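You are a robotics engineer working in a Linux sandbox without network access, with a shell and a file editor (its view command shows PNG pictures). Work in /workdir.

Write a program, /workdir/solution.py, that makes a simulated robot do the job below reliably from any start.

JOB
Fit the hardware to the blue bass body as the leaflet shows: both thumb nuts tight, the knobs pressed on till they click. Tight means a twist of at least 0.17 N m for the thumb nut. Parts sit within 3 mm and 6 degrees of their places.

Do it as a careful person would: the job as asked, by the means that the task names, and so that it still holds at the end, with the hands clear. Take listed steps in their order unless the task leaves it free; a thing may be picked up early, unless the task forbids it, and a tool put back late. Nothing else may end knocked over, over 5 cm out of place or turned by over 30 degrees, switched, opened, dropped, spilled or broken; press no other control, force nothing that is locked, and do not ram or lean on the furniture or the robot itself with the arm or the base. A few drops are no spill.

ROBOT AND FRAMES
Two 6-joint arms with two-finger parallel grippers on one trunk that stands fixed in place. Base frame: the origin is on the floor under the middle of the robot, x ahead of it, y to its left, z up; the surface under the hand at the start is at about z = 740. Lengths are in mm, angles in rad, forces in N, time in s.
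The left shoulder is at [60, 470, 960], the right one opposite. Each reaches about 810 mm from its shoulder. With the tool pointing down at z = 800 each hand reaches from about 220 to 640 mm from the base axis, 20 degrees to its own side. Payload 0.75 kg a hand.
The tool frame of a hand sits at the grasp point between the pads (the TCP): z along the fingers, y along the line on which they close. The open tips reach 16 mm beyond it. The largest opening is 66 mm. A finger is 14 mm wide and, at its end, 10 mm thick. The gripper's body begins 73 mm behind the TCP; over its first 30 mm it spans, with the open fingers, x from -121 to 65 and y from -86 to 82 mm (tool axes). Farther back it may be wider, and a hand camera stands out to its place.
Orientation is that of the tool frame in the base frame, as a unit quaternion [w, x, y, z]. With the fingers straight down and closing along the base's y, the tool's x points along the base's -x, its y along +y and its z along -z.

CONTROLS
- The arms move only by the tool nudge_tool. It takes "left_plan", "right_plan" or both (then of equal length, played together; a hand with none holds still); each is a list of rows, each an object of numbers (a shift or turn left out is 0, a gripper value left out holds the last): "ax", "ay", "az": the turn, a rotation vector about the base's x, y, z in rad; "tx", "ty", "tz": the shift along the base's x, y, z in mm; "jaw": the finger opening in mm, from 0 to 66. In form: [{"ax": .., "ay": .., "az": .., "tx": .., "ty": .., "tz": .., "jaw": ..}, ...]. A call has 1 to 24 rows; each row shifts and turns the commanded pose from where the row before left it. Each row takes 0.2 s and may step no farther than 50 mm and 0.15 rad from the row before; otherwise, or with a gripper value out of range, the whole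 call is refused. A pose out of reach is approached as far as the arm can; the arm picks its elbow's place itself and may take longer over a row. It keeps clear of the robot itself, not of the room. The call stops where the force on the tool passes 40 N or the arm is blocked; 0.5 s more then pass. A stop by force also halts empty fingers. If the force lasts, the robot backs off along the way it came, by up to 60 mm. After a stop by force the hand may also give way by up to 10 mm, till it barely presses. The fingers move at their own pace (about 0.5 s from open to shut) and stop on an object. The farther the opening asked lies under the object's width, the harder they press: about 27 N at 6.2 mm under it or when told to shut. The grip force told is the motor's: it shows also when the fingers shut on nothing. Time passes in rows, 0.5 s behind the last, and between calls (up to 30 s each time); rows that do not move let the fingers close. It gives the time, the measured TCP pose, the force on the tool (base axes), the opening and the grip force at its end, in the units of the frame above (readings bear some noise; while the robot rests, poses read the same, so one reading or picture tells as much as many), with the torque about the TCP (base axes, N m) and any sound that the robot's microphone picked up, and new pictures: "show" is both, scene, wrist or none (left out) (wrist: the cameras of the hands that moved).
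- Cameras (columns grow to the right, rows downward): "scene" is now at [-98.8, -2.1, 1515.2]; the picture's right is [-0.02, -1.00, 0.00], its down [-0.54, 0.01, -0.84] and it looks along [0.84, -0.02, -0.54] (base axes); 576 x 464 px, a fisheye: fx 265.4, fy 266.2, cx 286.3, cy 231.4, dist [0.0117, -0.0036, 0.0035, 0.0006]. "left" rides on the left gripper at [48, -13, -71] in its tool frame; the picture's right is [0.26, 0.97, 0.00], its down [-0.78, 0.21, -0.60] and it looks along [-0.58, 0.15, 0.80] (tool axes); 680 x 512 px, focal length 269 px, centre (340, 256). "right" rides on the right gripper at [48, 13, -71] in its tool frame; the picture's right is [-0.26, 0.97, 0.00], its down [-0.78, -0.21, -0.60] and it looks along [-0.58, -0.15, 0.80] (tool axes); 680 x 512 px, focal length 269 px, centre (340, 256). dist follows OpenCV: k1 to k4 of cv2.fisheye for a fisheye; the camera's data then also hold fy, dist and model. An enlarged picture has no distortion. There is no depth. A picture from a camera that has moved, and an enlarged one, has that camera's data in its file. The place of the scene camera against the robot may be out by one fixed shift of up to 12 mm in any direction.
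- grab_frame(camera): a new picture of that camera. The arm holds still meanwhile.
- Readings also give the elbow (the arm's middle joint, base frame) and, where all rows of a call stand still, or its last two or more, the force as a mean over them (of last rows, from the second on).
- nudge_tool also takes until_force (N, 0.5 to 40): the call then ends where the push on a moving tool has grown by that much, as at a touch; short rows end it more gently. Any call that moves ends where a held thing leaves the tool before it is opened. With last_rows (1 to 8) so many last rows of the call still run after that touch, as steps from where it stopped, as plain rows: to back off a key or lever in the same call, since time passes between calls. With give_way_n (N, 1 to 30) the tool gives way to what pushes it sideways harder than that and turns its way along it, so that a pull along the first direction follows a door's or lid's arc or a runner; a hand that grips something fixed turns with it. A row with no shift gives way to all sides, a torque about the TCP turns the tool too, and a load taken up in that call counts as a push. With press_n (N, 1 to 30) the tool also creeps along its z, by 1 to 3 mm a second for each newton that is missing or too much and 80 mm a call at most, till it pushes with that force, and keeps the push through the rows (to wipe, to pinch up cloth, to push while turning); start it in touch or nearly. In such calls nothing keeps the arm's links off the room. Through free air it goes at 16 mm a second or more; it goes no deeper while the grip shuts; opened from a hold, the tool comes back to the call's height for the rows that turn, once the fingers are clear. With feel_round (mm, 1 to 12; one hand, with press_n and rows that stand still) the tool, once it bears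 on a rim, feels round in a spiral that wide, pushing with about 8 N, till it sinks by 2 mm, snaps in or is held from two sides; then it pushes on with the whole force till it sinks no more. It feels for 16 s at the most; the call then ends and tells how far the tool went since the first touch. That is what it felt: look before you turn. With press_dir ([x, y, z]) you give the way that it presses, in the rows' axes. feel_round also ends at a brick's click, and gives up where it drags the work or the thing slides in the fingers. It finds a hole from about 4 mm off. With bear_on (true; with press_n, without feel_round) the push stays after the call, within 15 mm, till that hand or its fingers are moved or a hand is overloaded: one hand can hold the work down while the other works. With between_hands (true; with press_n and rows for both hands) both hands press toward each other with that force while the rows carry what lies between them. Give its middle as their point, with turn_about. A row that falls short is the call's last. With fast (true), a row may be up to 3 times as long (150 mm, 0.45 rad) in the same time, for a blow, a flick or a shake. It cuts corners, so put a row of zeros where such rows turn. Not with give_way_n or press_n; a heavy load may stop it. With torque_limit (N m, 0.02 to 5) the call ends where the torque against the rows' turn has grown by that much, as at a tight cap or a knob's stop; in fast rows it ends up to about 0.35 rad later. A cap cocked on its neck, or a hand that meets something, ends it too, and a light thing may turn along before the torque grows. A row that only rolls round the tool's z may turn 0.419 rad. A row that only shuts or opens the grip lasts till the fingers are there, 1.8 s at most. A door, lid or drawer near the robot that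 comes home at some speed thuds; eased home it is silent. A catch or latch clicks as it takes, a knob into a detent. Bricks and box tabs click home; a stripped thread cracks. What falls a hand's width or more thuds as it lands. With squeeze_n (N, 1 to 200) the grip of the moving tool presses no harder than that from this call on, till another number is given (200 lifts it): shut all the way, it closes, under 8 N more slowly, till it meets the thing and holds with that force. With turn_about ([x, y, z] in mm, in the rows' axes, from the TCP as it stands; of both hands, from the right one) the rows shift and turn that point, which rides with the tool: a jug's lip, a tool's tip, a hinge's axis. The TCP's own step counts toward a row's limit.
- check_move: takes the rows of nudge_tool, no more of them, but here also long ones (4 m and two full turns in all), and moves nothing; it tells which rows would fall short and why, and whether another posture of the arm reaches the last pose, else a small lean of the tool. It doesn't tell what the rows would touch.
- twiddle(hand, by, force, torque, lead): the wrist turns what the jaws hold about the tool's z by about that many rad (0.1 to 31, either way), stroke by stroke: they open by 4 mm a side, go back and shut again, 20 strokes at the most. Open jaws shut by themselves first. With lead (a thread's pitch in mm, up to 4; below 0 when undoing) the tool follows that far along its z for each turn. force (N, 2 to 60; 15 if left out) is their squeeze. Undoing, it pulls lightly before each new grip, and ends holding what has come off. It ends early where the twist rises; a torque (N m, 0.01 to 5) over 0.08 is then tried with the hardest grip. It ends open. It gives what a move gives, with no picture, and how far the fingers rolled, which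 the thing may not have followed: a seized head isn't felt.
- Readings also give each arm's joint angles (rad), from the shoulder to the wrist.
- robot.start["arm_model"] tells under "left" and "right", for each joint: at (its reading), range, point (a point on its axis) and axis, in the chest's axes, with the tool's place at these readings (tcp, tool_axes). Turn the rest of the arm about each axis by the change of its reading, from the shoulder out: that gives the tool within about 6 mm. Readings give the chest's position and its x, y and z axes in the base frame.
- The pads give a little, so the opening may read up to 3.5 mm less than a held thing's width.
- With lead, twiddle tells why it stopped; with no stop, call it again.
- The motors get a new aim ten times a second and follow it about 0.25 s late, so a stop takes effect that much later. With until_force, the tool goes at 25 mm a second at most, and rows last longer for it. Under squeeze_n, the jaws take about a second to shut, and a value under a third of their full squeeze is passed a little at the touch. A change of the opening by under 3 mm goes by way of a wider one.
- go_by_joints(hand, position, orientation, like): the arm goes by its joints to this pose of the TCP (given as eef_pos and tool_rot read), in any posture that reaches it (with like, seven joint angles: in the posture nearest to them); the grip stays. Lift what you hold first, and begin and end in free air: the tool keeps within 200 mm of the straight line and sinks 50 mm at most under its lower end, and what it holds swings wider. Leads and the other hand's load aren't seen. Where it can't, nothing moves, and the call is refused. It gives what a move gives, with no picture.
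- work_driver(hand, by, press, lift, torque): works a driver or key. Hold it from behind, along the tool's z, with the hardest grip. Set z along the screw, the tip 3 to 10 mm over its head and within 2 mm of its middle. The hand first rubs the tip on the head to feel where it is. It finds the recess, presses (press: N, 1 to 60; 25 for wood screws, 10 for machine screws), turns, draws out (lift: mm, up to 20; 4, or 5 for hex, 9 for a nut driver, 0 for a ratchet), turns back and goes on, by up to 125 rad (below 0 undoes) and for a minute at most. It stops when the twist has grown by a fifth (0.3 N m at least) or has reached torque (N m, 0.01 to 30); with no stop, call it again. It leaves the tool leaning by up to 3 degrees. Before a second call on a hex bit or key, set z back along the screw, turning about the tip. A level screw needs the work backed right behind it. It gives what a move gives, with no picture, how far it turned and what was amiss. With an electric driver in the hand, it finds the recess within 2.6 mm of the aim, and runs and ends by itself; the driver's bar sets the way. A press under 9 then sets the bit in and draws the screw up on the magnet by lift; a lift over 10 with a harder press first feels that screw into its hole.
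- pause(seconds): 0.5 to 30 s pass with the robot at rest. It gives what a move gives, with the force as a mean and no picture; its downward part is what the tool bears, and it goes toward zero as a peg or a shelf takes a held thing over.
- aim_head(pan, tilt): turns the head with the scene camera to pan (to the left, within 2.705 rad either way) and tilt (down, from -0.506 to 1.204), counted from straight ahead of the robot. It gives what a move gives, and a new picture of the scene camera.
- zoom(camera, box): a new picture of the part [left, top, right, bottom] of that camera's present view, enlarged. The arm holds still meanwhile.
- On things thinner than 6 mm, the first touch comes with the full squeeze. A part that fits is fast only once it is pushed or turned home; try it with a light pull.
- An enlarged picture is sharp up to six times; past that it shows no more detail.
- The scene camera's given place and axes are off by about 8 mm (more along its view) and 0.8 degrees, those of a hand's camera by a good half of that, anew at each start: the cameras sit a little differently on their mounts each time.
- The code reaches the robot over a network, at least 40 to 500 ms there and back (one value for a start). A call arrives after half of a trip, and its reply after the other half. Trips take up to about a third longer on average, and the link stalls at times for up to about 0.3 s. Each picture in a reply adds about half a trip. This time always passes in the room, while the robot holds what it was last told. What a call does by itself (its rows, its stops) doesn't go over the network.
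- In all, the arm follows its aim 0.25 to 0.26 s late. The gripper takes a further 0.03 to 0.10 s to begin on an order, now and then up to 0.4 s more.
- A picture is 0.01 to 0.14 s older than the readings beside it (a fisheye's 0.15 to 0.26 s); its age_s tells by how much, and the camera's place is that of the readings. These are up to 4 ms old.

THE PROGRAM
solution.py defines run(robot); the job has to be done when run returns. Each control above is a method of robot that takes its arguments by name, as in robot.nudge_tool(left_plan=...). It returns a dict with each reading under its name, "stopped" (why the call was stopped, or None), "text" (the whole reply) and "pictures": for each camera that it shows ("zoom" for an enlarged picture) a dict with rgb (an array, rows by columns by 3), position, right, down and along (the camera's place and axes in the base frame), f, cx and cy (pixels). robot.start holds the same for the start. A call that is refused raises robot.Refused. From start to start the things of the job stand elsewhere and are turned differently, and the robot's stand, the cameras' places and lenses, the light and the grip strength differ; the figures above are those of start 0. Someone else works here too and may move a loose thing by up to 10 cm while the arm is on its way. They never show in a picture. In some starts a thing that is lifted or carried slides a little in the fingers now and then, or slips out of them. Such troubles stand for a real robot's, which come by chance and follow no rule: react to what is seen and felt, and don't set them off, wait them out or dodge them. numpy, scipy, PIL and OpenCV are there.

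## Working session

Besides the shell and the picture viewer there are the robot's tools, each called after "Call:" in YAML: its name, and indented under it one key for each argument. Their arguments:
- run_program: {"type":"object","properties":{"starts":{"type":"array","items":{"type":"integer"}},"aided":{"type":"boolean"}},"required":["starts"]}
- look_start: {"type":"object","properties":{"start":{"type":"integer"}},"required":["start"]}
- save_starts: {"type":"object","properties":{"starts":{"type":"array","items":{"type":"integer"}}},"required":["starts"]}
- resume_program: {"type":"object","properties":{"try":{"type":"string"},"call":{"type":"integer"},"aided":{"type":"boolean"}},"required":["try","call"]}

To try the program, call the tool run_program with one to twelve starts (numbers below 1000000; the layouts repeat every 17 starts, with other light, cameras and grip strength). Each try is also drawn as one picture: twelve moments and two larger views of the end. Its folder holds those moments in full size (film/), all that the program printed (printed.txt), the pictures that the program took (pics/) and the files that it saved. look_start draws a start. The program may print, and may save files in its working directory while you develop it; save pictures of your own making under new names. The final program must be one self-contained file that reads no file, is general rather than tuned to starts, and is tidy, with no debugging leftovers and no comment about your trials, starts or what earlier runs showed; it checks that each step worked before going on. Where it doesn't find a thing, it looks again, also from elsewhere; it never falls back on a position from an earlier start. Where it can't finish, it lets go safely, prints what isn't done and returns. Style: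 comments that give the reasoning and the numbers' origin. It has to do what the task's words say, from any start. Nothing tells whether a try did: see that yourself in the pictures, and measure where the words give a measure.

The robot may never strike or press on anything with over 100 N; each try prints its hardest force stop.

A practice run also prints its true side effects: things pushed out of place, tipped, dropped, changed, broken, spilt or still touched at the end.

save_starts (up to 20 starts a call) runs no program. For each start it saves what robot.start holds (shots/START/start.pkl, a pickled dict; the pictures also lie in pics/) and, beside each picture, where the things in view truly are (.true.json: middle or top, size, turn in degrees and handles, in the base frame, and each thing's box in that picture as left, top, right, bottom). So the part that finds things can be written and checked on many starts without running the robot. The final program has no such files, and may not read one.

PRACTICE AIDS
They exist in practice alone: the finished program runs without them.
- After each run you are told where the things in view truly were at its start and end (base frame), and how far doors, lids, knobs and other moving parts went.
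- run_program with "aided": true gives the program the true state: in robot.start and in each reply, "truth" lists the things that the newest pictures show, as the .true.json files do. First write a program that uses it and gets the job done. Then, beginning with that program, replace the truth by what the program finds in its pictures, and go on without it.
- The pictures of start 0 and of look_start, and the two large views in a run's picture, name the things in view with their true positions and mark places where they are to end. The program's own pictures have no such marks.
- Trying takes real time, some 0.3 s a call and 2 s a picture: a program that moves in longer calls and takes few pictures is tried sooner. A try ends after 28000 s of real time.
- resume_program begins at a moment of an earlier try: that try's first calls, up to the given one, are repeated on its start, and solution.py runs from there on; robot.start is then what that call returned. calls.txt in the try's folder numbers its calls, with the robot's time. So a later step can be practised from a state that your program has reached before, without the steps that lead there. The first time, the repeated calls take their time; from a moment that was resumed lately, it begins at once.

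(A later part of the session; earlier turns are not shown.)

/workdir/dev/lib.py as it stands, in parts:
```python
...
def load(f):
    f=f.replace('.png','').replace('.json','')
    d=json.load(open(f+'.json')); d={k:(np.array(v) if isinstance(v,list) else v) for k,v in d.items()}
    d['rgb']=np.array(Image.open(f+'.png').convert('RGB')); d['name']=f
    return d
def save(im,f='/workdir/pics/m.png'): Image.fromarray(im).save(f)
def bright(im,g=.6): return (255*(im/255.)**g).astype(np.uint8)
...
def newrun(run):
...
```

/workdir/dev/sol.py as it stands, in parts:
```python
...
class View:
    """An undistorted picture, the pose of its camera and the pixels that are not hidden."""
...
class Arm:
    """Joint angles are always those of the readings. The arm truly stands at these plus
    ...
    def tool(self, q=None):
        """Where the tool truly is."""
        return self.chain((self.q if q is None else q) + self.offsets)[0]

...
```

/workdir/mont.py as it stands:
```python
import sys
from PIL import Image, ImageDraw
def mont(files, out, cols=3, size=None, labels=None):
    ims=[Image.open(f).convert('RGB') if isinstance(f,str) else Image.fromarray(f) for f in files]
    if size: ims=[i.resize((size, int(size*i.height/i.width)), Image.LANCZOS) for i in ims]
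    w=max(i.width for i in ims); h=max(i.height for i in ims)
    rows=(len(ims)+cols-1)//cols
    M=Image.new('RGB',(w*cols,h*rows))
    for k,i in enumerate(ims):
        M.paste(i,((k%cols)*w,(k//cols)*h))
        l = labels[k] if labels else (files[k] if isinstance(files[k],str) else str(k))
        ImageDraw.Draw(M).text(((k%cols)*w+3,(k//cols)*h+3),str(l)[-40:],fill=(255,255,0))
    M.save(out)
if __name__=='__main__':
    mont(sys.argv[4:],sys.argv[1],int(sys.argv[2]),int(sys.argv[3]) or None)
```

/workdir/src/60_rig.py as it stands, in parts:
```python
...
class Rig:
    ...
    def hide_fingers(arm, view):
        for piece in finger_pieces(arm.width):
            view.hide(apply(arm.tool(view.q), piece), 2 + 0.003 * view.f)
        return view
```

```bash
cd /workdir; cat dev/devwrap.py dev/xlib.py dev/x3.py dev/lib.py; cat build.py
```

```text
import pickle as _pickle, time as _time, traceback as _tb, os as _os
np.set_printoptions(precision=2,suppress=True,linewidth=200)
_LOG=open('notes.txt','w')
class Tap:
    calls=[]
    def __init__(s,robot):
        s._r=robot; s.start=robot.start; s.Refused=robot.Refused
        Tap.calls=[('start',{},s._strip(robot.start))]; Tap.t0=_time.time()
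    @staticmethod
    def _strip(r):
        r=dict(r); r['pictures']={c:{k:v for k,v in p.items() if k!='rgb'} for c,p in r.get('pictures',{}).items()}; return r
    def __getattr__(s,name):
        def f(**kw):
            r=getattr(s._r,name)(**kw); Tap.calls.append((name,kw,s._strip(r)))
            extra=[l for l in r['text'].split('\n') if not l.startswith(('left','right','time','chest','head','taken','truth','stops so far','stopped')) and 'of its own' not in l]
            if extra or r.get('stopped'): note('   !',name,r.get('stopped'),extra)
            return r
        return f
def note(*a): print('[%d]'%(len(Tap.calls)-1),*a,file=_LOG,flush=True)
def tw(T):
    t=to_twist(T); return np.r_[t[:3],np.degrees(t[3:])]
def deg6(t): return np.r_[t[:3],np.degrees(t[3:])]
def dump():
    if not getattr(Tap,'offline',0): _pickle.dump(Tap.calls,open('log.pkl','wb'))
def guarded(main):
    def run(robot):
        try: main(Tap(robot))
        except Exception: note(_tb.format_exc()); print(_tb.format_exc()[-600:])
        finally: note('real %.0f s'%(_time.time()-Tap.t0)); dump()
    return run
def draw(fit,views,tag):
    from PIL import Image
    _os.makedirs('fits',exist_ok=True)
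    for k,v in enumerate(views):
        im=(255*(v.rgb/255.)**.7).astype(np.uint8); im[v.open==0]=(im[v.open==0]*.7+[30,0,30]).astype(np.uint8)
        if hasattr(fit,'matched'):
            p=fit.profiles
            for u,m,w in zip(p.pixels,fit.matched,p.view_of):
                if w==k: cv2.circle(im,tuple((u*16).round().astype(int)),18,(0,255,0) if m else (255,0,0),-1,cv2.LINE_AA,4)
        Image.fromarray(im).save('fits/%04d_%s%s.jpg'%(len(Tap.calls)-1,tag,k or ''),quality=85)
GAZE=unit(np.array([-.2,0,1]))
def aimed(arm,target,dist,yaw,tilt):
    R=tool_axes(np.radians(yaw),np.radians(tilt))
    return pose(np.array(target)-R@(GAZE*dist+arm.mount[:3,3]),R)
def go(rig,arm,T,jaw=None):
    q=arm.joints_for(T)
    if q is None: note('unreachable',T[:3,3]); return False
    rig.follow(arm,[q],jaw); return True
def calib(rig,C,arm,views):
    for jaw in (66,30):
        if jaw!=66: rig.set_jaw(arm,jaw)
        v=rig.look(arm,apply(arm.tool(),finger_edges(arm.width).marks[:,:3]),6); v.camera=arm.mount
        f=Fit([v],finger_edges(arm.width),np.eye(4),C.uncertainty(arm,None)); draw(f,[v],'finger'); C.add(arm,None,v.camera,f)
        note('finger',f.support,tw(f.T))
    for tgt,dist,yaw,tilt in views:
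        if not go(rig,arm,aimed(arm,apply(C.body,(*tgt,0)),dist,yaw,tilt),66): continue
        S=pocket_edges(POCKETS)
        v=rig.hide_fingers(arm,rig.look(arm,apply(C.body,S.marks[:,:3]),15))
        f=Fit([v],S,C.body,C.uncertainty(arm,v.q)); draw(f,[v],'body')
        note('body',round(f.support,2),f.count,tw(inverse(C.body)@f.T))
        if f.support>.6: C.add(arm,v.q,v.camera,f)
    note('offsets',np.degrees(arm.offsets),tw(inverse(arm.given_mount)@arm.mount),C.body[:3,3])

import json
def truth(robot):
    "layout by the start's truth"
    T=json.load(open('/workdir/truth_all.json')); t0=robot.start['truth']
    key=lambda t:(t['name'],tuple(t['centre']))
    k=max(T,key=lambda k:len({key(t) for t in T[k]}&{key(t) for t in t0})); return int(k),T[k]
TURN={'bridge':90,'pickup':90}; SHIFT={'bridge':(0,3.6,0),'control plate':(-30,0,0)}
def guess(C,L,name,n=0):
    t=[t for t in L if t['name']==name][n]
    T=flat_pose(*t['centre'][:2],0,np.radians(t['yaw']+TURN.get(name,0)))@pose(SHIFT.get(name,(0,0,0)))
    return C.body@flat_pose(-438,210,-42)@T
def grip_pose(x,y,tipz,yaw,xoff=3.5): return pose((x,y,tipz+TIP),tool_axes(np.radians(yaw)))@pose((-xoff,0,0))
def best(arm,Ts):
    c=[(abs(q[5]),k) for k,T in enumerate(Ts) if (q:=arm.joints_for(T)) is not None]; return min(c)[1]
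def pts(S): return np.vstack(S.pieces)
def see(rig,arm,S,T,cov,tag,margin=10):
    v=rig.hide_fingers(arm,rig.look(arm,apply(T,pts(S)),margin)); f=Fit([v],S,T,cov); draw(f,[v],tag)
    note(tag,round(f.support,2),f.count,tw(inverse(T)@f.T),'sd',deg6(np.sqrt(np.diag(f.cov)))); return f,v
def down(rig,arm,T,w=tolerance(1,1,1.5),pt=TCP,jaw=None):
    go(rig,arm,T,jaw); ok=rig.settle(arm,T,w,pt); note('at',ok,deg6(arm.error(T,pt)))
def pick(rig,arm,S,P,grips,jaw,tag):
    G=grips[best(arm,[P@g for g in grips])]
    go(rig,arm,raised(P@G,130),66); go(rig,arm,raised(P@G,60))
    P=see(rig,arm,S,P,spread((6,6,1.5),(.4,.4,4)),tag+'_table')[0].T
    down(rig,arm,raised(P@G,18),tolerance(1.5,3,2),jaw=jaw); down(rig,arm,P@G)
    P=see(rig,arm,S,P,spread(1,(.4,.4,1)),tag+'_open')[0].T
    rig.set_jaw(arm,0); note('width',arm.width,arm.grip)
    H=inverse(arm.tool())@P; note('expected',tw(H))
    H=inverse(arm.tool())@see(rig,arm,S,P,spread(1.5,3),tag+'_shut')[0].T
    go(rig,arm,raised(P@G,30)); go(rig,arm,raised(P@G,110)); note('width',arm.width,arm.grip)
    f,v=see(rig,arm,S,arm.tool()@H,spread(1.5,4),tag+'_held')
    return inverse(arm.tool(v.q))@f.T
def body_fit(rig,arm,C,S,H,names=POCKETS):
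    E=pocket_edges(names); v=rig.hide_fingers(arm,rig.look(arm))
    for p in S.pieces: v.hide(apply(arm.tool()@H,p),3)
    f=Fit([v],E,C.body,spread(1,.4)); draw(f,[v],'bodyseen'); note('bodyseen',round(f.support,2),f.count,tw(inverse(C.body)@f.T),'sd',deg6(np.sqrt(np.diag(f.cov))))
    return f.T if f.count>40 else C.body
def offer(rig,arm,C,S,H,seat,entry,tag,names=POCKETS):
    T=C.body@seat@inverse(H)
    go(rig,arm,raised(T,90)); go(rig,arm,raised(T,entry+25))
    B=body_fit(rig,arm,C,S,H,names)
    f,v=see(rig,arm,S,arm.tool()@H,spread(1,2),tag+'_over'); H=inverse(arm.tool(v.q))@f.T
    T=B@seat@inverse(H)
    down(rig,arm,raised(T,entry+4),tolerance(.6,1.5,.7),H[:3,3])
    return T,H
def rel(arm,T,H): return tw(inverse(T@H)@arm.tool()@H)
def rebase(arm): arm.command=arm.chain(arm.q+arm.lag)[0]; arm.lead=arm.lag.copy()
VIEWS=[((30,20),260,0,0),((30,0),200,70,5),((30,30),200,-60,10),((30,0),220,10,28),((20,0),200,0,-20),((20,0),220,150,-15),((20,40),220,40,25)]
def main(robot):
    rig=Rig(robot); R=rig.right; k,L=truth(robot)
    C=Calibration(rig.arms,flat_pose(438,-210,782)); calib(rig,C,R,VIEWS)
    if 0: grips=[grip_pose(0,-29.6,7.5,y) for y in(0,180)]; jaw=16
    else: grips=[grip_pose(0,-3.6,1.2,y) for y in(0,180)]; jaw=66
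    H=pick(rig,R,BRIDGE,guess(C,L,'bridge'),grips,jaw,'bridge')
    T,H=offer(rig,R,C,BRIDGE,H,flat_pose(0,-76,0),10.7,'bridge')
    rig.play(R,[{}]*3,press_n=5,feel_round=3); note('felt',rel(R,T,H)); rebase(R)
    see(rig,R,BRIDGE,R.tool()@H,spread(1.5,3),'bridge_in')
    rig.set_jaw(R,jaw); go(rig,R,raised(T,30)); go(rig,R,raised(T,70),66)
    see(rig,R,BRIDGE,C.body@flat_pose(0,-76,0),spread(2,3),'bridge_done')
    for n,x in enumerate((-55,55)):
        P=guess(C,L,'thumb nut',n); P=pose(P[:3,3])
        go(rig,R,raised(R.tool(),50))
        H=pick(rig,R,NUT,P,[grip_pose(0,0,5.5,0,0)],38,'nut')
        H=pose(H[:3,3],H[:3,:3]@rotation((0,0,-yaw_of(pose(axes=tool_axes(0))@H))))
        T,H=offer(rig,R,C,NUT,H,flat_pose(x,-76,4),6.7,'nut')
        if n==0:
            for z in (7,5,3,1):
                rig.follow(R,[R.joints_for(raised(T,z),R.q)],learn=False); note(z,rel(R,T,H))
        else:
            rig.play(R,[{}]*3,press_n=5,feel_round=3); note('felt',rel(R,T,H))
        see(rig,R,NUT,R.tool()@H,spread(1.5,3),'nut_in')
        for _ in range(4):
            r=rig.call('twiddle',hand='right',by=8,force=15,torque=.25,lead=1); note('twiddled',rel(R,T,H),R.width,R.q,r['right_ft_force'],r['right_wrist_torque'])
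            rig.look(R)
            rebase(R); go(rig,R,raised(R.tool(),30),40); go(rig,R,raised(T,50),66)
            P=see(rig,R,NUT,C.body@flat_pose(x,-76,8),spread((.6,.6,4),.5),'nut_done')[0].T
            if r['stopped']: break
            G=pose(P[:3,3])@grip_pose(0,0,6.5,0,0); down(rig,R,raised(G,15),jaw=38); down(rig,R,G,tolerance(.7,1,1))
    go(rig,R,raised(T,150))
run=guarded(main)
import sys; sys.path.insert(0,'/workdir'); sys.path.insert(0,'/workdir/dev')
import build, pickle, glob, json, os
from PIL import Image
from mont import mont
open('/workdir/dev/sol.py','w').write(build.source())
from sol import *
np.set_printoptions(precision=2,suppress=True,linewidth=170)
def load(f):
    f=f.replace('.png','').replace('.json','')
    d=json.load(open(f+'.json')); d={k:(np.array(v) if isinstance(v,list) else v) for k,v in d.items()}
    d['rgb']=np.array(Image.open(f+'.png').convert('RGB')); d['name']=f
    return d
def save(im,f='/workdir/pics/m.png'): Image.fromarray(im).save(f)
def bright(im,g=.6): return (255*(im/255.)**g).astype(np.uint8)
def oldrun(run):
    "start dict and list of (camera, picture, readings, tag) of an exploration run"
    L=pickle.load(open(f'/workdir/runs/{run}/log.pkl','rb')); st=dict(L[0][2])
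    st['pictures']={c:load(f'/workdir/runs/{run}/pics/000_{c}') for c in('left','right','scene')}
    fs=[f for f in sorted(glob.glob(f'/workdir/runs/{run}/pics/*.png')) if not os.path.basename(f).startswith('000')]
    E=[e for e in L[1:] if e[3]]; assert len(E)==len(fs),(len(E),len(fs))
    return st,[(e[1].get('camera','scene'),load(f),e[2],e[4]) for e,f in zip(E,fs)]
def overlay(fit,views,k=0,g=.6):
    im=bright(views[k].rgb,g).copy(); im[views[k].open==0]=(im[views[k].open==0]*.6+[40,0,40]).astype(np.uint8)
    if fit.count:
        p=fit.profiles
        for u,m,v in zip(p.pixels,fit.matched,p.view_of):
            if v==k: cv2.circle(im,tuple((u*16).round().astype(int)),16,(0,255,0) if m else (255,0,0),-1,cv2.LINE_AA,4)
    return im
def rectify(view,T,xr,yr,z,s,step=None):
    X,Y=np.meshgrid(np.arange(xr[0],xr[1],1/s),np.arange(yr[1],yr[0],-1/s))
    im=sample(view.rgb,view.project(apply(T,np.stack([X,Y,np.full_like(X,z)],-1)))[0],cv2.INTER_CUBIC).copy()
    if step:
        for x in np.arange(np.ceil(xr[0]/step)*step,xr[1],step):
            c=int(round((x-xr[0])*s)); im[::4,c:c+1]=(255,255,0); cv2.putText(im,'%g'%x,(c,10),0,.35,(0,255,255))
        for y in np.arange(np.ceil(yr[0]/step)*step,yr[1],step):
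            r=int(round((yr[1]-y)*s)); im[r:r+1,::4]=(255,255,0); cv2.putText(im,'%g'%y,(0,r),0,.35,(0,255,255))
    return im
def plot(series,f='/workdir/pics/m.png',w=1700,h=190):
    "series: list of panels, each a list of 1-d arrays"
    cols=[(255,80,80),(80,255,80),(90,160,255),(255,255,0),(255,0,255)]; out=[]
    for panel in series:
        im=np.zeros((h,w,3),np.uint8); lo=min(np.nanmin(a) for a in panel); hi=max(np.nanmax(a) for a in panel)+1e-9
        st=10**np.floor(np.log10((hi-lo)/2)); st*=2 if (hi-lo)/st>10 else 1
        Y=lambda v:int(h-6-(v-lo)/(hi-lo)*(h-12))
        for g in np.arange(np.ceil(lo/st)*st,hi,st): im[Y(g)]=50; cv2.putText(im,'%g'%round(g,4),(0,Y(g)+4),0,.35,(200,200,200))
        for a,c in zip(panel,cols):
            p=[(int(35+k*(w-45)/max(1,len(a)-1)),Y(v)) for k,v in enumerate(a) if v==v]
            cv2.polylines(im,[np.array(p)],False,c,1,cv2.LINE_AA)
            for u in p: cv2.circle(im,u,2,c,-1)
        im[-1]=200; out.append(im)
    save(np.vstack(out),f)
def newrun(run):
    "calls of a run made with devwrap, pictures filled in lazily by pics()"
    L=pickle.load(open(f'/workdir/runs/{run}/log.pkl','rb'))
    fs=sorted(glob.glob(f'/workdir/runs/{run}/pics/*.png'),key=lambda f:int(os.path.basename(f).split('_')[0]))
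    first=[f for f in fs if os.path.basename(f).startswith('000_')]; fs=[f for f in fs if f not in first]
    for c in L[0][2]['pictures']: L[0][2]['pictures'][c]['rgb']=np.array(Image.open(f'/workdir/runs/{run}/pics/000_{c}.png').convert('RGB'))
    E=[p for e in L[1:] for p in e[2]['pictures'].values()]
    if len(E)!=len(fs): print('pictures',len(E),'files',len(fs))
    for p,f in zip(E,fs): p['file']=f
    return L
def pic(e):
    p=dict(list(e[2]['pictures'].values())[0]); p['rgb']=np.array(Image.open(p['file']).convert('RGB')); return p
import sys,glob
def source(): return ''.join(open(f).read() for f in sorted(glob.glob('/workdir/src/*.py')))
if __name__=='__main__':
    s=source().rstrip()+'\n'
    if len(sys.argv)>1: s+='\n\n'+open('/workdir/dev/devwrap.py').read()+'\n'+''.join(open(f).read() for f in sys.argv[1:])
    open('/workdir/solution.py','w').write(s); compile(s,'solution.py','exec'); print(len(s.splitlines()),'lines')
```

View /workdir/start0/pics/000_scene.png

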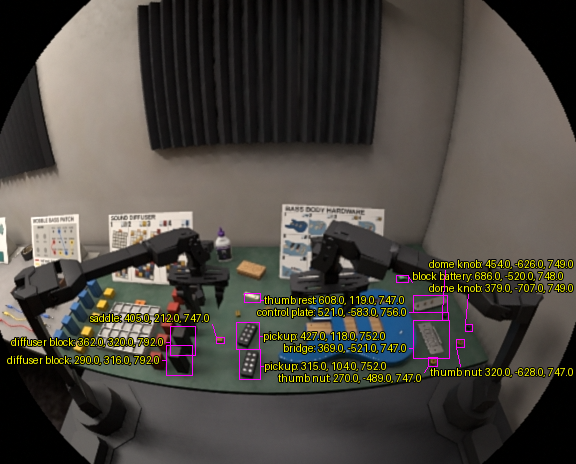

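```bash
cd /workdir; ls pics | head -80; ls runs/005_start1/pics | head -100; ls runs/011_start20; cat runs/011_start20/notes.txt | cut -c1-260 | head -120
```

```text
all_scene.png
leaf.png
leaf_all.png
m.png
m2.png
m3.png
000_left.json
000_left.png
000_right.json
000_right.png
000_scene.json
000_scene.png
001_scene.json
001_scene.png
002_zoom.json
002_zoom.png
006_right.json
006_right.png
007_zoom.json
007_zoom.png
009_right.json
009_right.png
011_zoom.json
011_zoom.png
015_right.json
015_right.png
016_zoom.json
016_zoom.png
019_right.json
019_right.png
020_zoom.json
020_zoom.png
022_right.json
022_right.png
023_zoom.json
023_zoom.png
026_right.json
026_right.png
027_zoom.json
027_zoom.png
030_right.json
030_right.png
031_zoom.json
031_zoom.png
033_right.json
033_right.png
034_zoom.json
034_zoom.png
037_right.json
037_right.png
038_zoom.json
038_zoom.png
041_right.json
041_right.png
042_zoom.json
042_zoom.png
044_right.json
044_right.png
045_zoom.json
045_zoom.png
048_right.json
048_right.png
049_zoom.json
049_zoom.png
051_right.json
051_right.png
052_zoom.json
052_zoom.png
055_right.json
055_right.png
056_zoom.json
056_zoom.png
060_right.json
060_right.png
061_zoom.json
061_zoom.png
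063_right.json
063_right.png
064_zoom.json
064_zoom.png
067_right.json
067_right.png
068_zoom.json
068_zoom.png
070_right.json
070_right.png
071_zoom.json
071_zoom.png
075_left.json
075_left.png
076_zoom.json
076_zoom.png
079_left.json
079_left.png
080_zoom.json
080_zoom.png
082_left.json
082_left.png
083_zoom.json
083_zoom.png
086_left.json
086_left.png
087_zoom.json
087_zoom.png
090_left.json
090_left.png
calls.txt
film
film.png
fits
log.pkl
notes.txt
pics
printed.txt
solution.py
[1] finger 0.9574468085106383 [-4.25 -3.65 -3.97 -0.37  1.06 -0.18]
[3] finger 0.9042553191489362 [-0.14 -0.04  0.25 -0.07  0.06 -0.06]
[5] body 1.0 334 [ 7.27  3.41 -1.71  1.3  -2.97  2.1 ]
[7] body 1.0 344 [-0.42  0.41  0.02  0.78  0.07 -0.16]
[9] body 1.0 295 [ 1.04 -1.61  0.83 -1.15  0.58 -0.3 ]
[11] body 1.0 311 [ 1.5   0.16  1.62  0.34  0.05 -0.06]
[13] body 1.0 277 [ 0.22  1.03  0.66 -0.18 -0.1   0.07]
[15] body 1.0 277 [-0.2  -0.93 -0.55 -0.01 -0.21  0.15]
[17] body 1.0 341 [ 0.17 -0.63  0.69 -0.02 -0.05 -0.21]
[17] offsets [ 0.03  0.19 -0.07 -0.07  2.53  2.53] [ 2.62 -6.7  -0.07 -0.3  -0.24  0.01] [ 428.92 -215.32  781.28]
[20] bridge_table 0.8 323 [ 4.98 -2.65  1.56  0.19  0.34 -0.12] sd [0.03 0.03 0.11 0.19 0.1  0.04]
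[22] at True [-0.56 -0.1   0.46 -0.    0.62 -0.05]
[25] at True [ 0.53  0.16  0.55  0.08  0.05 -0.05]
[26] bridge_open 0.7 267 [-0.19  0.49 -0.31 -0.    0.21  0.19] sd [0.05 0.03 0.06 0.15 0.05 0.04]
[27] width 55.7 32.8
[27] expected [  3.64  -2.72  17.06 179.84   0.35   0.26]
[28] bridge_shut 0.75 271 [ 0.11 -0.17  0.61  0.22 -0.39  0.04] sd [0.03 0.03 0.06 0.16 0.06 0.04]
[30] width 55.7 32.9
[31] bridge_held 0.67 241 [-0.4   0.14 -0.11  1.28  0.17  0.44] sd [0.04 0.03 0.07 0.23 0.08 0.05]
[35] bodyseen 1.0 123 [ 1.03 -0.65  0.02  0.17 -0.1   0.07] sd [0.07 0.27 0.35 0.13 0.2  0.19]
[36] bridge_over 0.75 267 [ 1.36 -1.05 -0.07 -1.62 -0.42 -0.33] sd [0.03 0.03 0.06 0.17 0.05 0.04]
[47] at False [ 0.32  0.38  0.04 -0.26  0.11  0.11]
[48]    ! nudge_tool None ['the right tool went since the first touch: [1.7, 0.4, -0.5]']
[48] felt [ 3.79  1.13 11.31  0.52 -0.9  -0.14]
[49] bridge_in 0.77 277 [ 1.08 -1.07  0.68 -0.04  1.26 -0.06] sd [0.04 0.03 0.06 0.16 0.06 0.04]
[53] bridge_done 0.6 246 [ 5.48  0.6   7.21  0.48  0.22 -0.26] sd [0.06 0.04 0.16 0.28 0.15 0.04]
[58] nut_table 0.56 54 [ 2.61  4.7  -0.01 -0.04 -0.16  0.61] sd [0.1  0.06 0.2  0.29 0.32 1.73]
[59] at True [ 1.03 -0.96  1.   -0.33  0.05  0.07]
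[63] at True [-0.31 -0.11  0.13 -0.14 -0.15 -0.22]
[64] nut_open 0.64 61 [-0.03 -0.01  0.12  0.11 -0.12 -0.37] sd [0.08 0.05 0.09 0.25 0.23 0.87]
[65] width 23.0 33.4
[65] expected [  0.38  -0.09  21.26  -0.65 179.74   0.07]
[66] nut_shut 0.56 40 [-0.15 -0.07  0.17  0.05  0.02 -0.21] sd [0.11 0.08 0.12 0.35 0.27 1.85]
[68] width 23.0 33.1
[69] nut_held 0.66 47 [-0.31 -0.2   0.63 -0.36 -0.34  2.41] sd [0.1  0.08 0.13 0.37 0.28 2.54]
[72] bodyseen 0.89 80 [ 0.12 -0.53  0.07 -0.04 -0.09  0.03] sd [0.22 0.17 0.26 0.16 0.21 0.13]
[73] nut_over 0.69 49 [ 0.09 -0.   -0.46 -0.39  0.59  0.24] sd [0.11 0.08 0.12 0.34 0.3  1.61]
[78] at True [-0.13  0.58 -0.72  0.41 -0.09  0.02]
[79] 7 [ 1.08 -0.4  10.86  0.07 -0.04  0.06]
[80] 5 [ 1.55 -0.07 10.11  0.23 -0.32  0.06]
[81] 3 [ 1.69  0.05  9.9   0.29 -0.44  0.06]
[82] 1 [ 1.99 -0.03  8.63  0.34 -0.65  0.1 ]
[83] nut_in 0.66 47 [-0.04 -0.05  2.29 -0.29  0.56 -1.57] sd [0.1  0.08 0.11 0.35 0.29 1.8 ]
[84]    ! twiddle the grip shut on nothing ['fingers rolled: 2.269', 'strokes: 2']
[84] twiddled [  1.77  -2.31  -7.43  -0.98   2.84 -47.13] 5.4 [0.49 0.37 2.03 0.04 0.73 1.25] [-2.6, -0.4, 4.0] [0.07, -0.21, 0.09]
[88] nut_done 0.03 3 [-0.09  0.02 -1.78 -0.   -0.01  0.  ] sd [0.52 0.28 0.92 0.49 0.5  0.5 ]
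[92] nut_table 0.56 54 [ 2.04  5.71 -0.81  0.11 -0.15 -2.95] sd [0.08 0.06 0.18 0.27 0.26 1.67]
[93] at True [ 0.14 -1.23  2.33 -0.47 -0.08 -0.11]
[94] at True [ 0.07  0.35 -0.89  0.02 -0.13 -0.06]
[95] nut_open 0.62 60 [-0.36 -0.32  0.44  0.08 -0.09 -0.05] sd [0.09 0.06 0.1  0.26 0.23 0.89]
[96] width 23.3 33.1
[96] expected [   0.76    0.3    21.5     0.69 -179.88    0.65]
[97] nut_shut 0.69 50 [ 0.23 -0.67  0.05 -0.28 -0.18 -0.59] sd [0.11 0.08 0.12 0.38 0.27 1.73]
[99] width 23.3 33.1
[100] nut_held 0.67 48 [-0.33 -0.29  0.69 -0.18 -0.6  -0.49] sd [0.1  0.09 0.12 0.39 0.28 2.22]
[103] bodyseen 1.0 93 [ 0.26  0.86 -0.63 -0.1  -0.23 -0.12] sd [0.14 0.18 0.38 0.13 0.2  0.13]
[104] nut_over 0.61 44 [ 0.17  0.3  -0.59  0.76 -0.29 -0.53] sd [0.1  0.08 0.13 0.34 0.27 1.55]
[105] at True [ 0.42 -0.04  0.56 -0.13  0.27  0.02]
[106]    ! nudge_tool None ['the right tool went since the first touch: [-0.1, -0.1, -0.7]']
[106] felt [-0.33  0.11  5.31  0.44 -0.91 -1.05]
[107] nut_in 0.59 42 [ 0.7  -0.56  0.06 -0.88  0.98  1.64] sd [0.12 0.09 0.12 0.38 0.35 2.03]
[108]    ! twiddle None ['fingers rolled: 3.613', 'strokes: 4']
[108] twiddled [  -0.92    1.12   -8.18   -1.42    0.82 -109.01] 66.1 [0.39 0.6  1.59 0.03 0.92 2.23] [5.0, 2.7, 0.4] [-0.07, 0.19, -0.02]
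[112] nut_done 0.52 50 [ 0.99  1.19  1.23  0.11  0.18 -0.01] sd [0.08 0.06 0.16 0.27 0.28 0.49]
[113] at True [-0.59 -0.28 -0.46  0.13 -0.37  0.1 ]
[114] at True [-0.27  0.42  0.29  0.07  0.08 -0.09]
[115]    ! twiddle None ['fingers rolled: 3.299', 'strokes: 4']
[115] twiddled [   5.4     0.7    -6.29   -1.37    0.55 -128.14] 66.1 [0.39 0.61 1.57 0.03 0.92 2.56] [-3.7, -0.8, 1.2] [0.11, -0.18, -0.07]
[119] nut_done 0.59 57 [ 1.73  1.2   1.78 -0.13  0.01  0.03] sd [0.09 0.05 0.18 0.27 0.29 0.49]
[120] at True [ 0.47  0.85  0.79 -0.09 -0.04  0.27]
[121] at True [-0.29 -0.24  0.78  0.02 -0.27  0.17]
[122]    ! twiddle None ['fingers rolled: 2.304', 'strokes: 4']
[122] twiddled [  -2.94   11.07   -7.7    -3.73    1.77 -156.59] 65.0 [0.41 0.61 1.58 0.05 0.93 3.07] [-2.1, 2.7, 4.0] [-0.14, -0.18, -0.06]
[123] unreachable [ 481.17 -280.53  828.52]
[126] nut_done 0.63 60 [ 1.73  1.01  1.78 -0.14 -0.18  0.04] sd [0.07 0.05 0.16 0.25 0.28 0.49]
[129] at True [ 0.55  0.13 -0.65 -0.19 -0.49  0.1 ]
[132] at True [ 0.45 -0.65 -0.5  -0.25 -0.07  0.03]
[133]    ! twiddle None ['fingers rolled: 2.304', 'strokes: 4']
[133] twiddled [   3.55    4.54   -8.02   -2.05    1.47 -156.96] 65.5 [0.39 0.61 1.58 0.04 0.91 3.06] [-1.2, 0.9, 2.2] [-0.08, -0.2, -0.07]
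[134] unreachable [ 487.13 -287.12  828.24]
[137] nut_done 0.57 55 [ 1.71  1.24  0.99  0.06 -0.01 -0.02] sd [0.09 0.06 0.17 0.26 0.27 0.49]
[141] at True [-0.02 -0.42 -0.59 -0.24 -0.41  0.27]
[145] at True [ 0.33  0.11  0.18 -0.23  0.37 -0.03]
[146] real 652 s
```

View /workdir/pics/leaf_all.png

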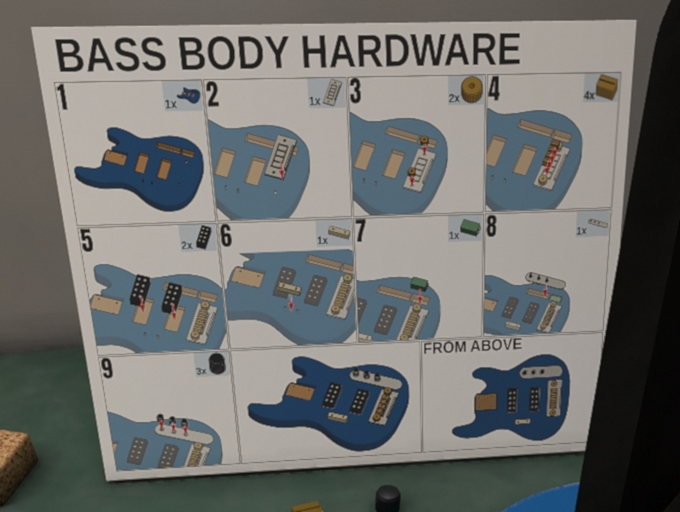

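```bash
cd /workdir; python3 mont.py pics/m.png 5 380 $(ls runs/005_start1/pics/*zoom.png | sed -n 2,26p); python3 - <<'E'
import json
T=json.load(open('truth_all.json'))
for k in ('1','2'):
    print(k)
    for t in T[k]: print('  ',t['name'],t['centre'],t.get('size'),t.get('yaw'))
E
```

```text
1
   pickup [359.0, 238.0, 752.0] [38.0, 89.0, 25.0] -173.0
   pickup [407.0, 338.0, 752.0] [38.0, 89.0, 25.0] -99.0
   bridge [329.0, -453.0, 747.0] [56.0, 136.0, 15.0] -102.0
   saddle [249.0, -145.0, 747.0] [22.0, 15.0, 15.0] -79.0
   saddle [290.0, 193.0, 747.0] [22.0, 15.0, 15.0] 27.0
   saddle [553.0, 247.0, 747.0] [22.0, 15.0, 15.0] -156.0
   saddle [514.0, 196.0, 747.0] [22.0, 15.0, 15.0] -93.0
   block battery [408.0, -581.0, 748.0] [48.0, 26.0, 17.0] -94.0
   control plate [532.0, -509.0, 756.0] [170.0, 40.0, 31.0] -97.0
   thumb rest [520.0, 353.0, 747.0] [60.0, 16.0, 15.0] 10.0
   thumb nut [458.0, -546.0, 747.0] [24.0, 24.0, 15.0] 108.0
   thumb nut [315.0, -572.0, 747.0] [24.0, 24.0, 15.0] -13.0
   dome knob [646.0, -207.0, 749.0] [20.0, 20.0, 19.0] 108.0
   dome knob [447.0, -422.0, 749.0] [20.0, 20.0, 19.0] 124.0
   bass body [439.0, -120.0, 767.0] [472.0, 324.0, 54.0] -90.0
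   diffuser block [362.0, 420.0, 792.0] [38.0, 38.0, 105.0] -92.0
2
   pickup [326.0, 152.0, 752.0] [38.0, 89.0, 25.0] -92.0
   pickup [378.0, 249.0, 752.0] [38.0, 89.0, 25.0] -119.0
   bridge [338.0, -421.0, 747.0] [56.0, 136.0, 15.0] -90.0
   saddle [569.0, 302.0, 747.0] [22.0, 15.0, 15.0] -166.0
   saddle [437.0, 352.0, 747.0] [22.0, 15.0, 15.0] -89.0
   saddle [254.0, 183.0, 747.0] [22.0, 15.0, 15.0] 112.0
   saddle [522.0, 266.0, 747.0] [22.0, 15.0, 15.0] 180.0
   block battery [291.0, -494.0, 748.0] [48.0, 26.0, 17.0] -175.0
   control plate [605.0, -547.0, 756.0] [170.0, 40.0, 31.0] 169.0
   thumb rest [492.0, 200.0, 747.0] [60.0, 16.0, 15.0] 84.0
   thumb nut [564.0, -615.0, 747.0] [24.0, 24.0, 15.0] -108.0
   thumb nut [525.0, -464.0, 747.0] [24.0, 24.0, 15.0] -76.0
   dome knob [607.0, -446.0, 749.0] [20.0, 20.0, 19.0] 9.0
   dome knob [413.0, -505.0, 749.0] [20.0, 20.0, 19.0] -74.0
   dome knob [503.0, -394.0, 749.0] [20.0, 20.0, 19.0] 33.0
   bass body [439.0, -120.0, 767.0] [472.0, 324.0, 54.0] -90.0
```

View /workdir/pics/m.png

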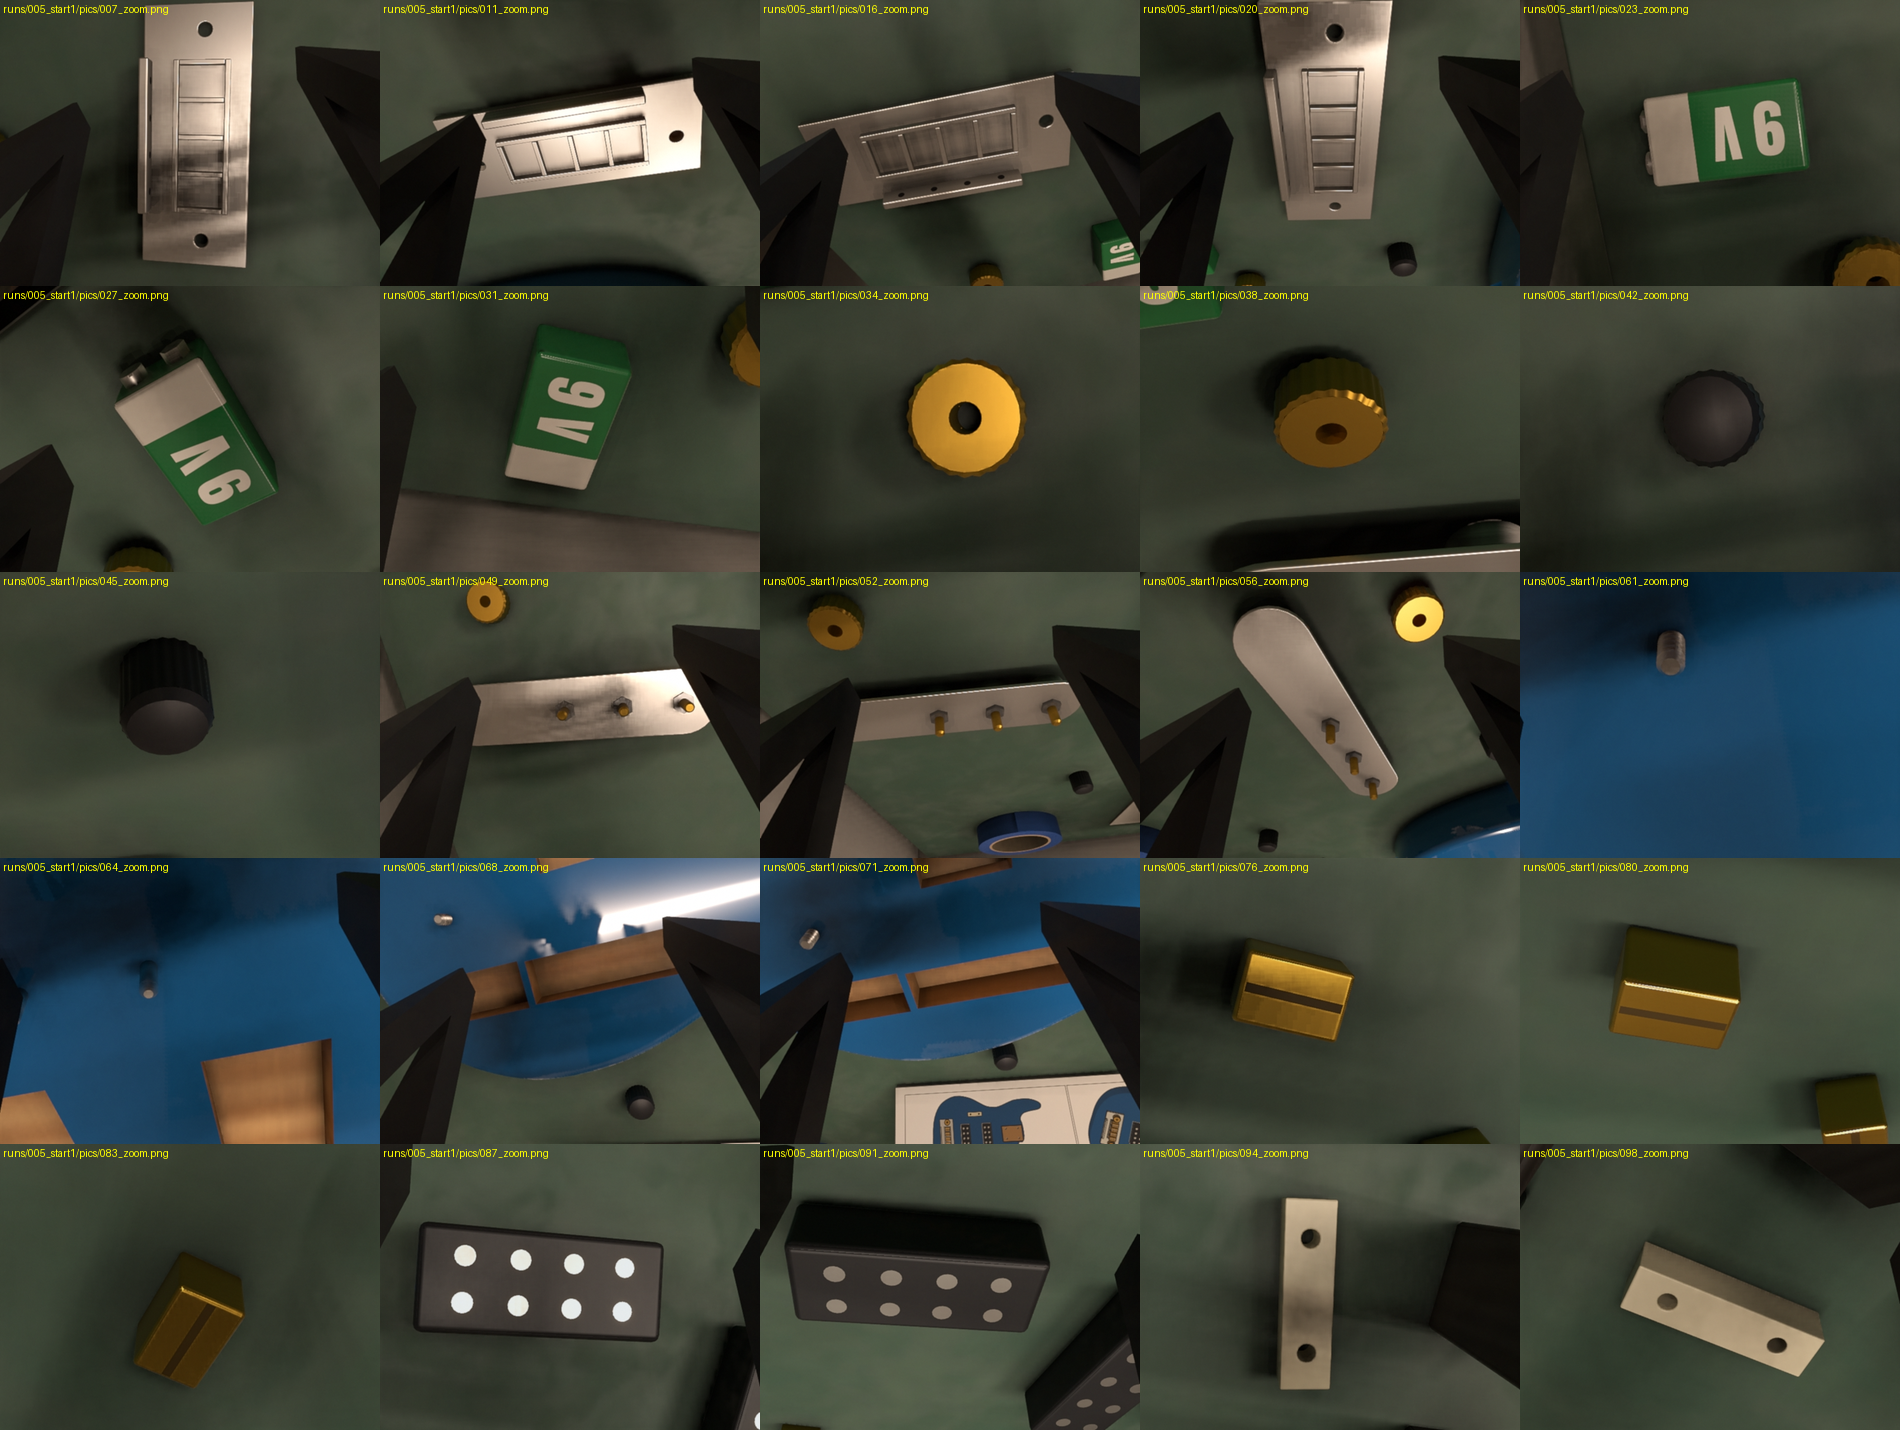

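```bash
cd /workdir; cat > dev/t12.py <<'E'
from lib import *
L=newrun('011_start20'); st=L[0][2]
rig=type('R',(),{})(); 
ims=[]
for side in('left','right'):
    a=Arm(side,st); v=View(st['pictures'][side],a.tool()@a.mount); v.q=a.q
    Rig.hide_fingers(a,v); im=bright(v.rgb).copy(); im[v.open==0]=(im[v.open==0]*.6+[40,0,40]).astype(np.uint8); ims.append(im)
    print(side,a.pivots,a.axes,a.limits,a.rest_tool,sep='\n')
save(np.hstack(ims))
E
cd dev; python3 t12.py; head -20 ../runs/011_start20/calls.txt | cut -c1-150; cat ../runs/011_start20/printed.txt
```

```text
left
[[  60.1  470.   912. ]
 [  60.1  470.   960. ]
 [ 123.2  360.  1238.3]
 [ 222.   187.8 1262. ]
 [ 271.5  101.6 1273.8]
 [ 270.5  102.9 1169. ]]
[[ 0.    0.   -1.  ]
 [ 0.87  0.5   0.  ]
 [ 0.87  0.5   0.  ]
 [-0.49  0.86 -0.12]
 [ 0.87  0.5  -0.  ]
 [ 0.01 -0.01  1.  ]]
[[-3.05  3.05]
 [-1.82  1.22]
 [ 0.03  3.11]
 [-3.05  3.05]
 [-1.83  2.2 ]
 [-3.05  3.05]]
[[  -1.      0.     -0.01  269.8 ]
 [   0.      1.      0.01  104.1 ]
 [   0.01    0.01   -1.   1074.  ]
 [   0.      0.      0.      1.  ]]
right
[[  60.1 -470.   911.9]
 [  60.1 -470.   960. ]
 [ 152.4 -350.2 1225.8]
 [ 274.2 -192.2 1211.1]
 [ 335.1 -113.2 1203.8]
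 [ 334.  -114.5 1099. ]]
[[ 0.    0.    1.  ]
 [-0.79  0.61  0.  ]
 [-0.79  0.61  0.  ]
 [ 0.61  0.79 -0.07]
 [-0.79  0.61  0.  ]
 [-0.01 -0.01 -1.  ]]
[[-3.05  3.05]
 [-1.82  1.22]
 [ 0.03  3.11]
 [-3.05  3.05]
 [-1.83  2.2 ]
 [-3.05  3.05]]
[[  -1.     -0.     -0.01  333.2 ]
 [  -0.      1.     -0.01 -115.6 ]
 [   0.01   -0.01   -1.   1004.  ]
 [   0.      0.      0.      1.  ]]
1 0.1 s zoom
2 1.7 s nudge_tool
3 1.7 s zoom
4 3.2 s nudge_tool
5 3.3 s zoom
6 6.6 s nudge_tool
7 6.7 s zoom
8 12.3 s nudge_tool
9 12.4 s zoom
10 15.1 s nudge_tool
11 15.2 s zoom
12 18.3 s nudge_tool
13 18.4 s zoom
14 23.1 s nudge_tool
15 23.2 s zoom
16 26.9 s nudge_tool
17 27.0 s zoom
18 31.2 s nudge_tool
19 32.4 s nudge_tool
20 32.4 s zoom
```

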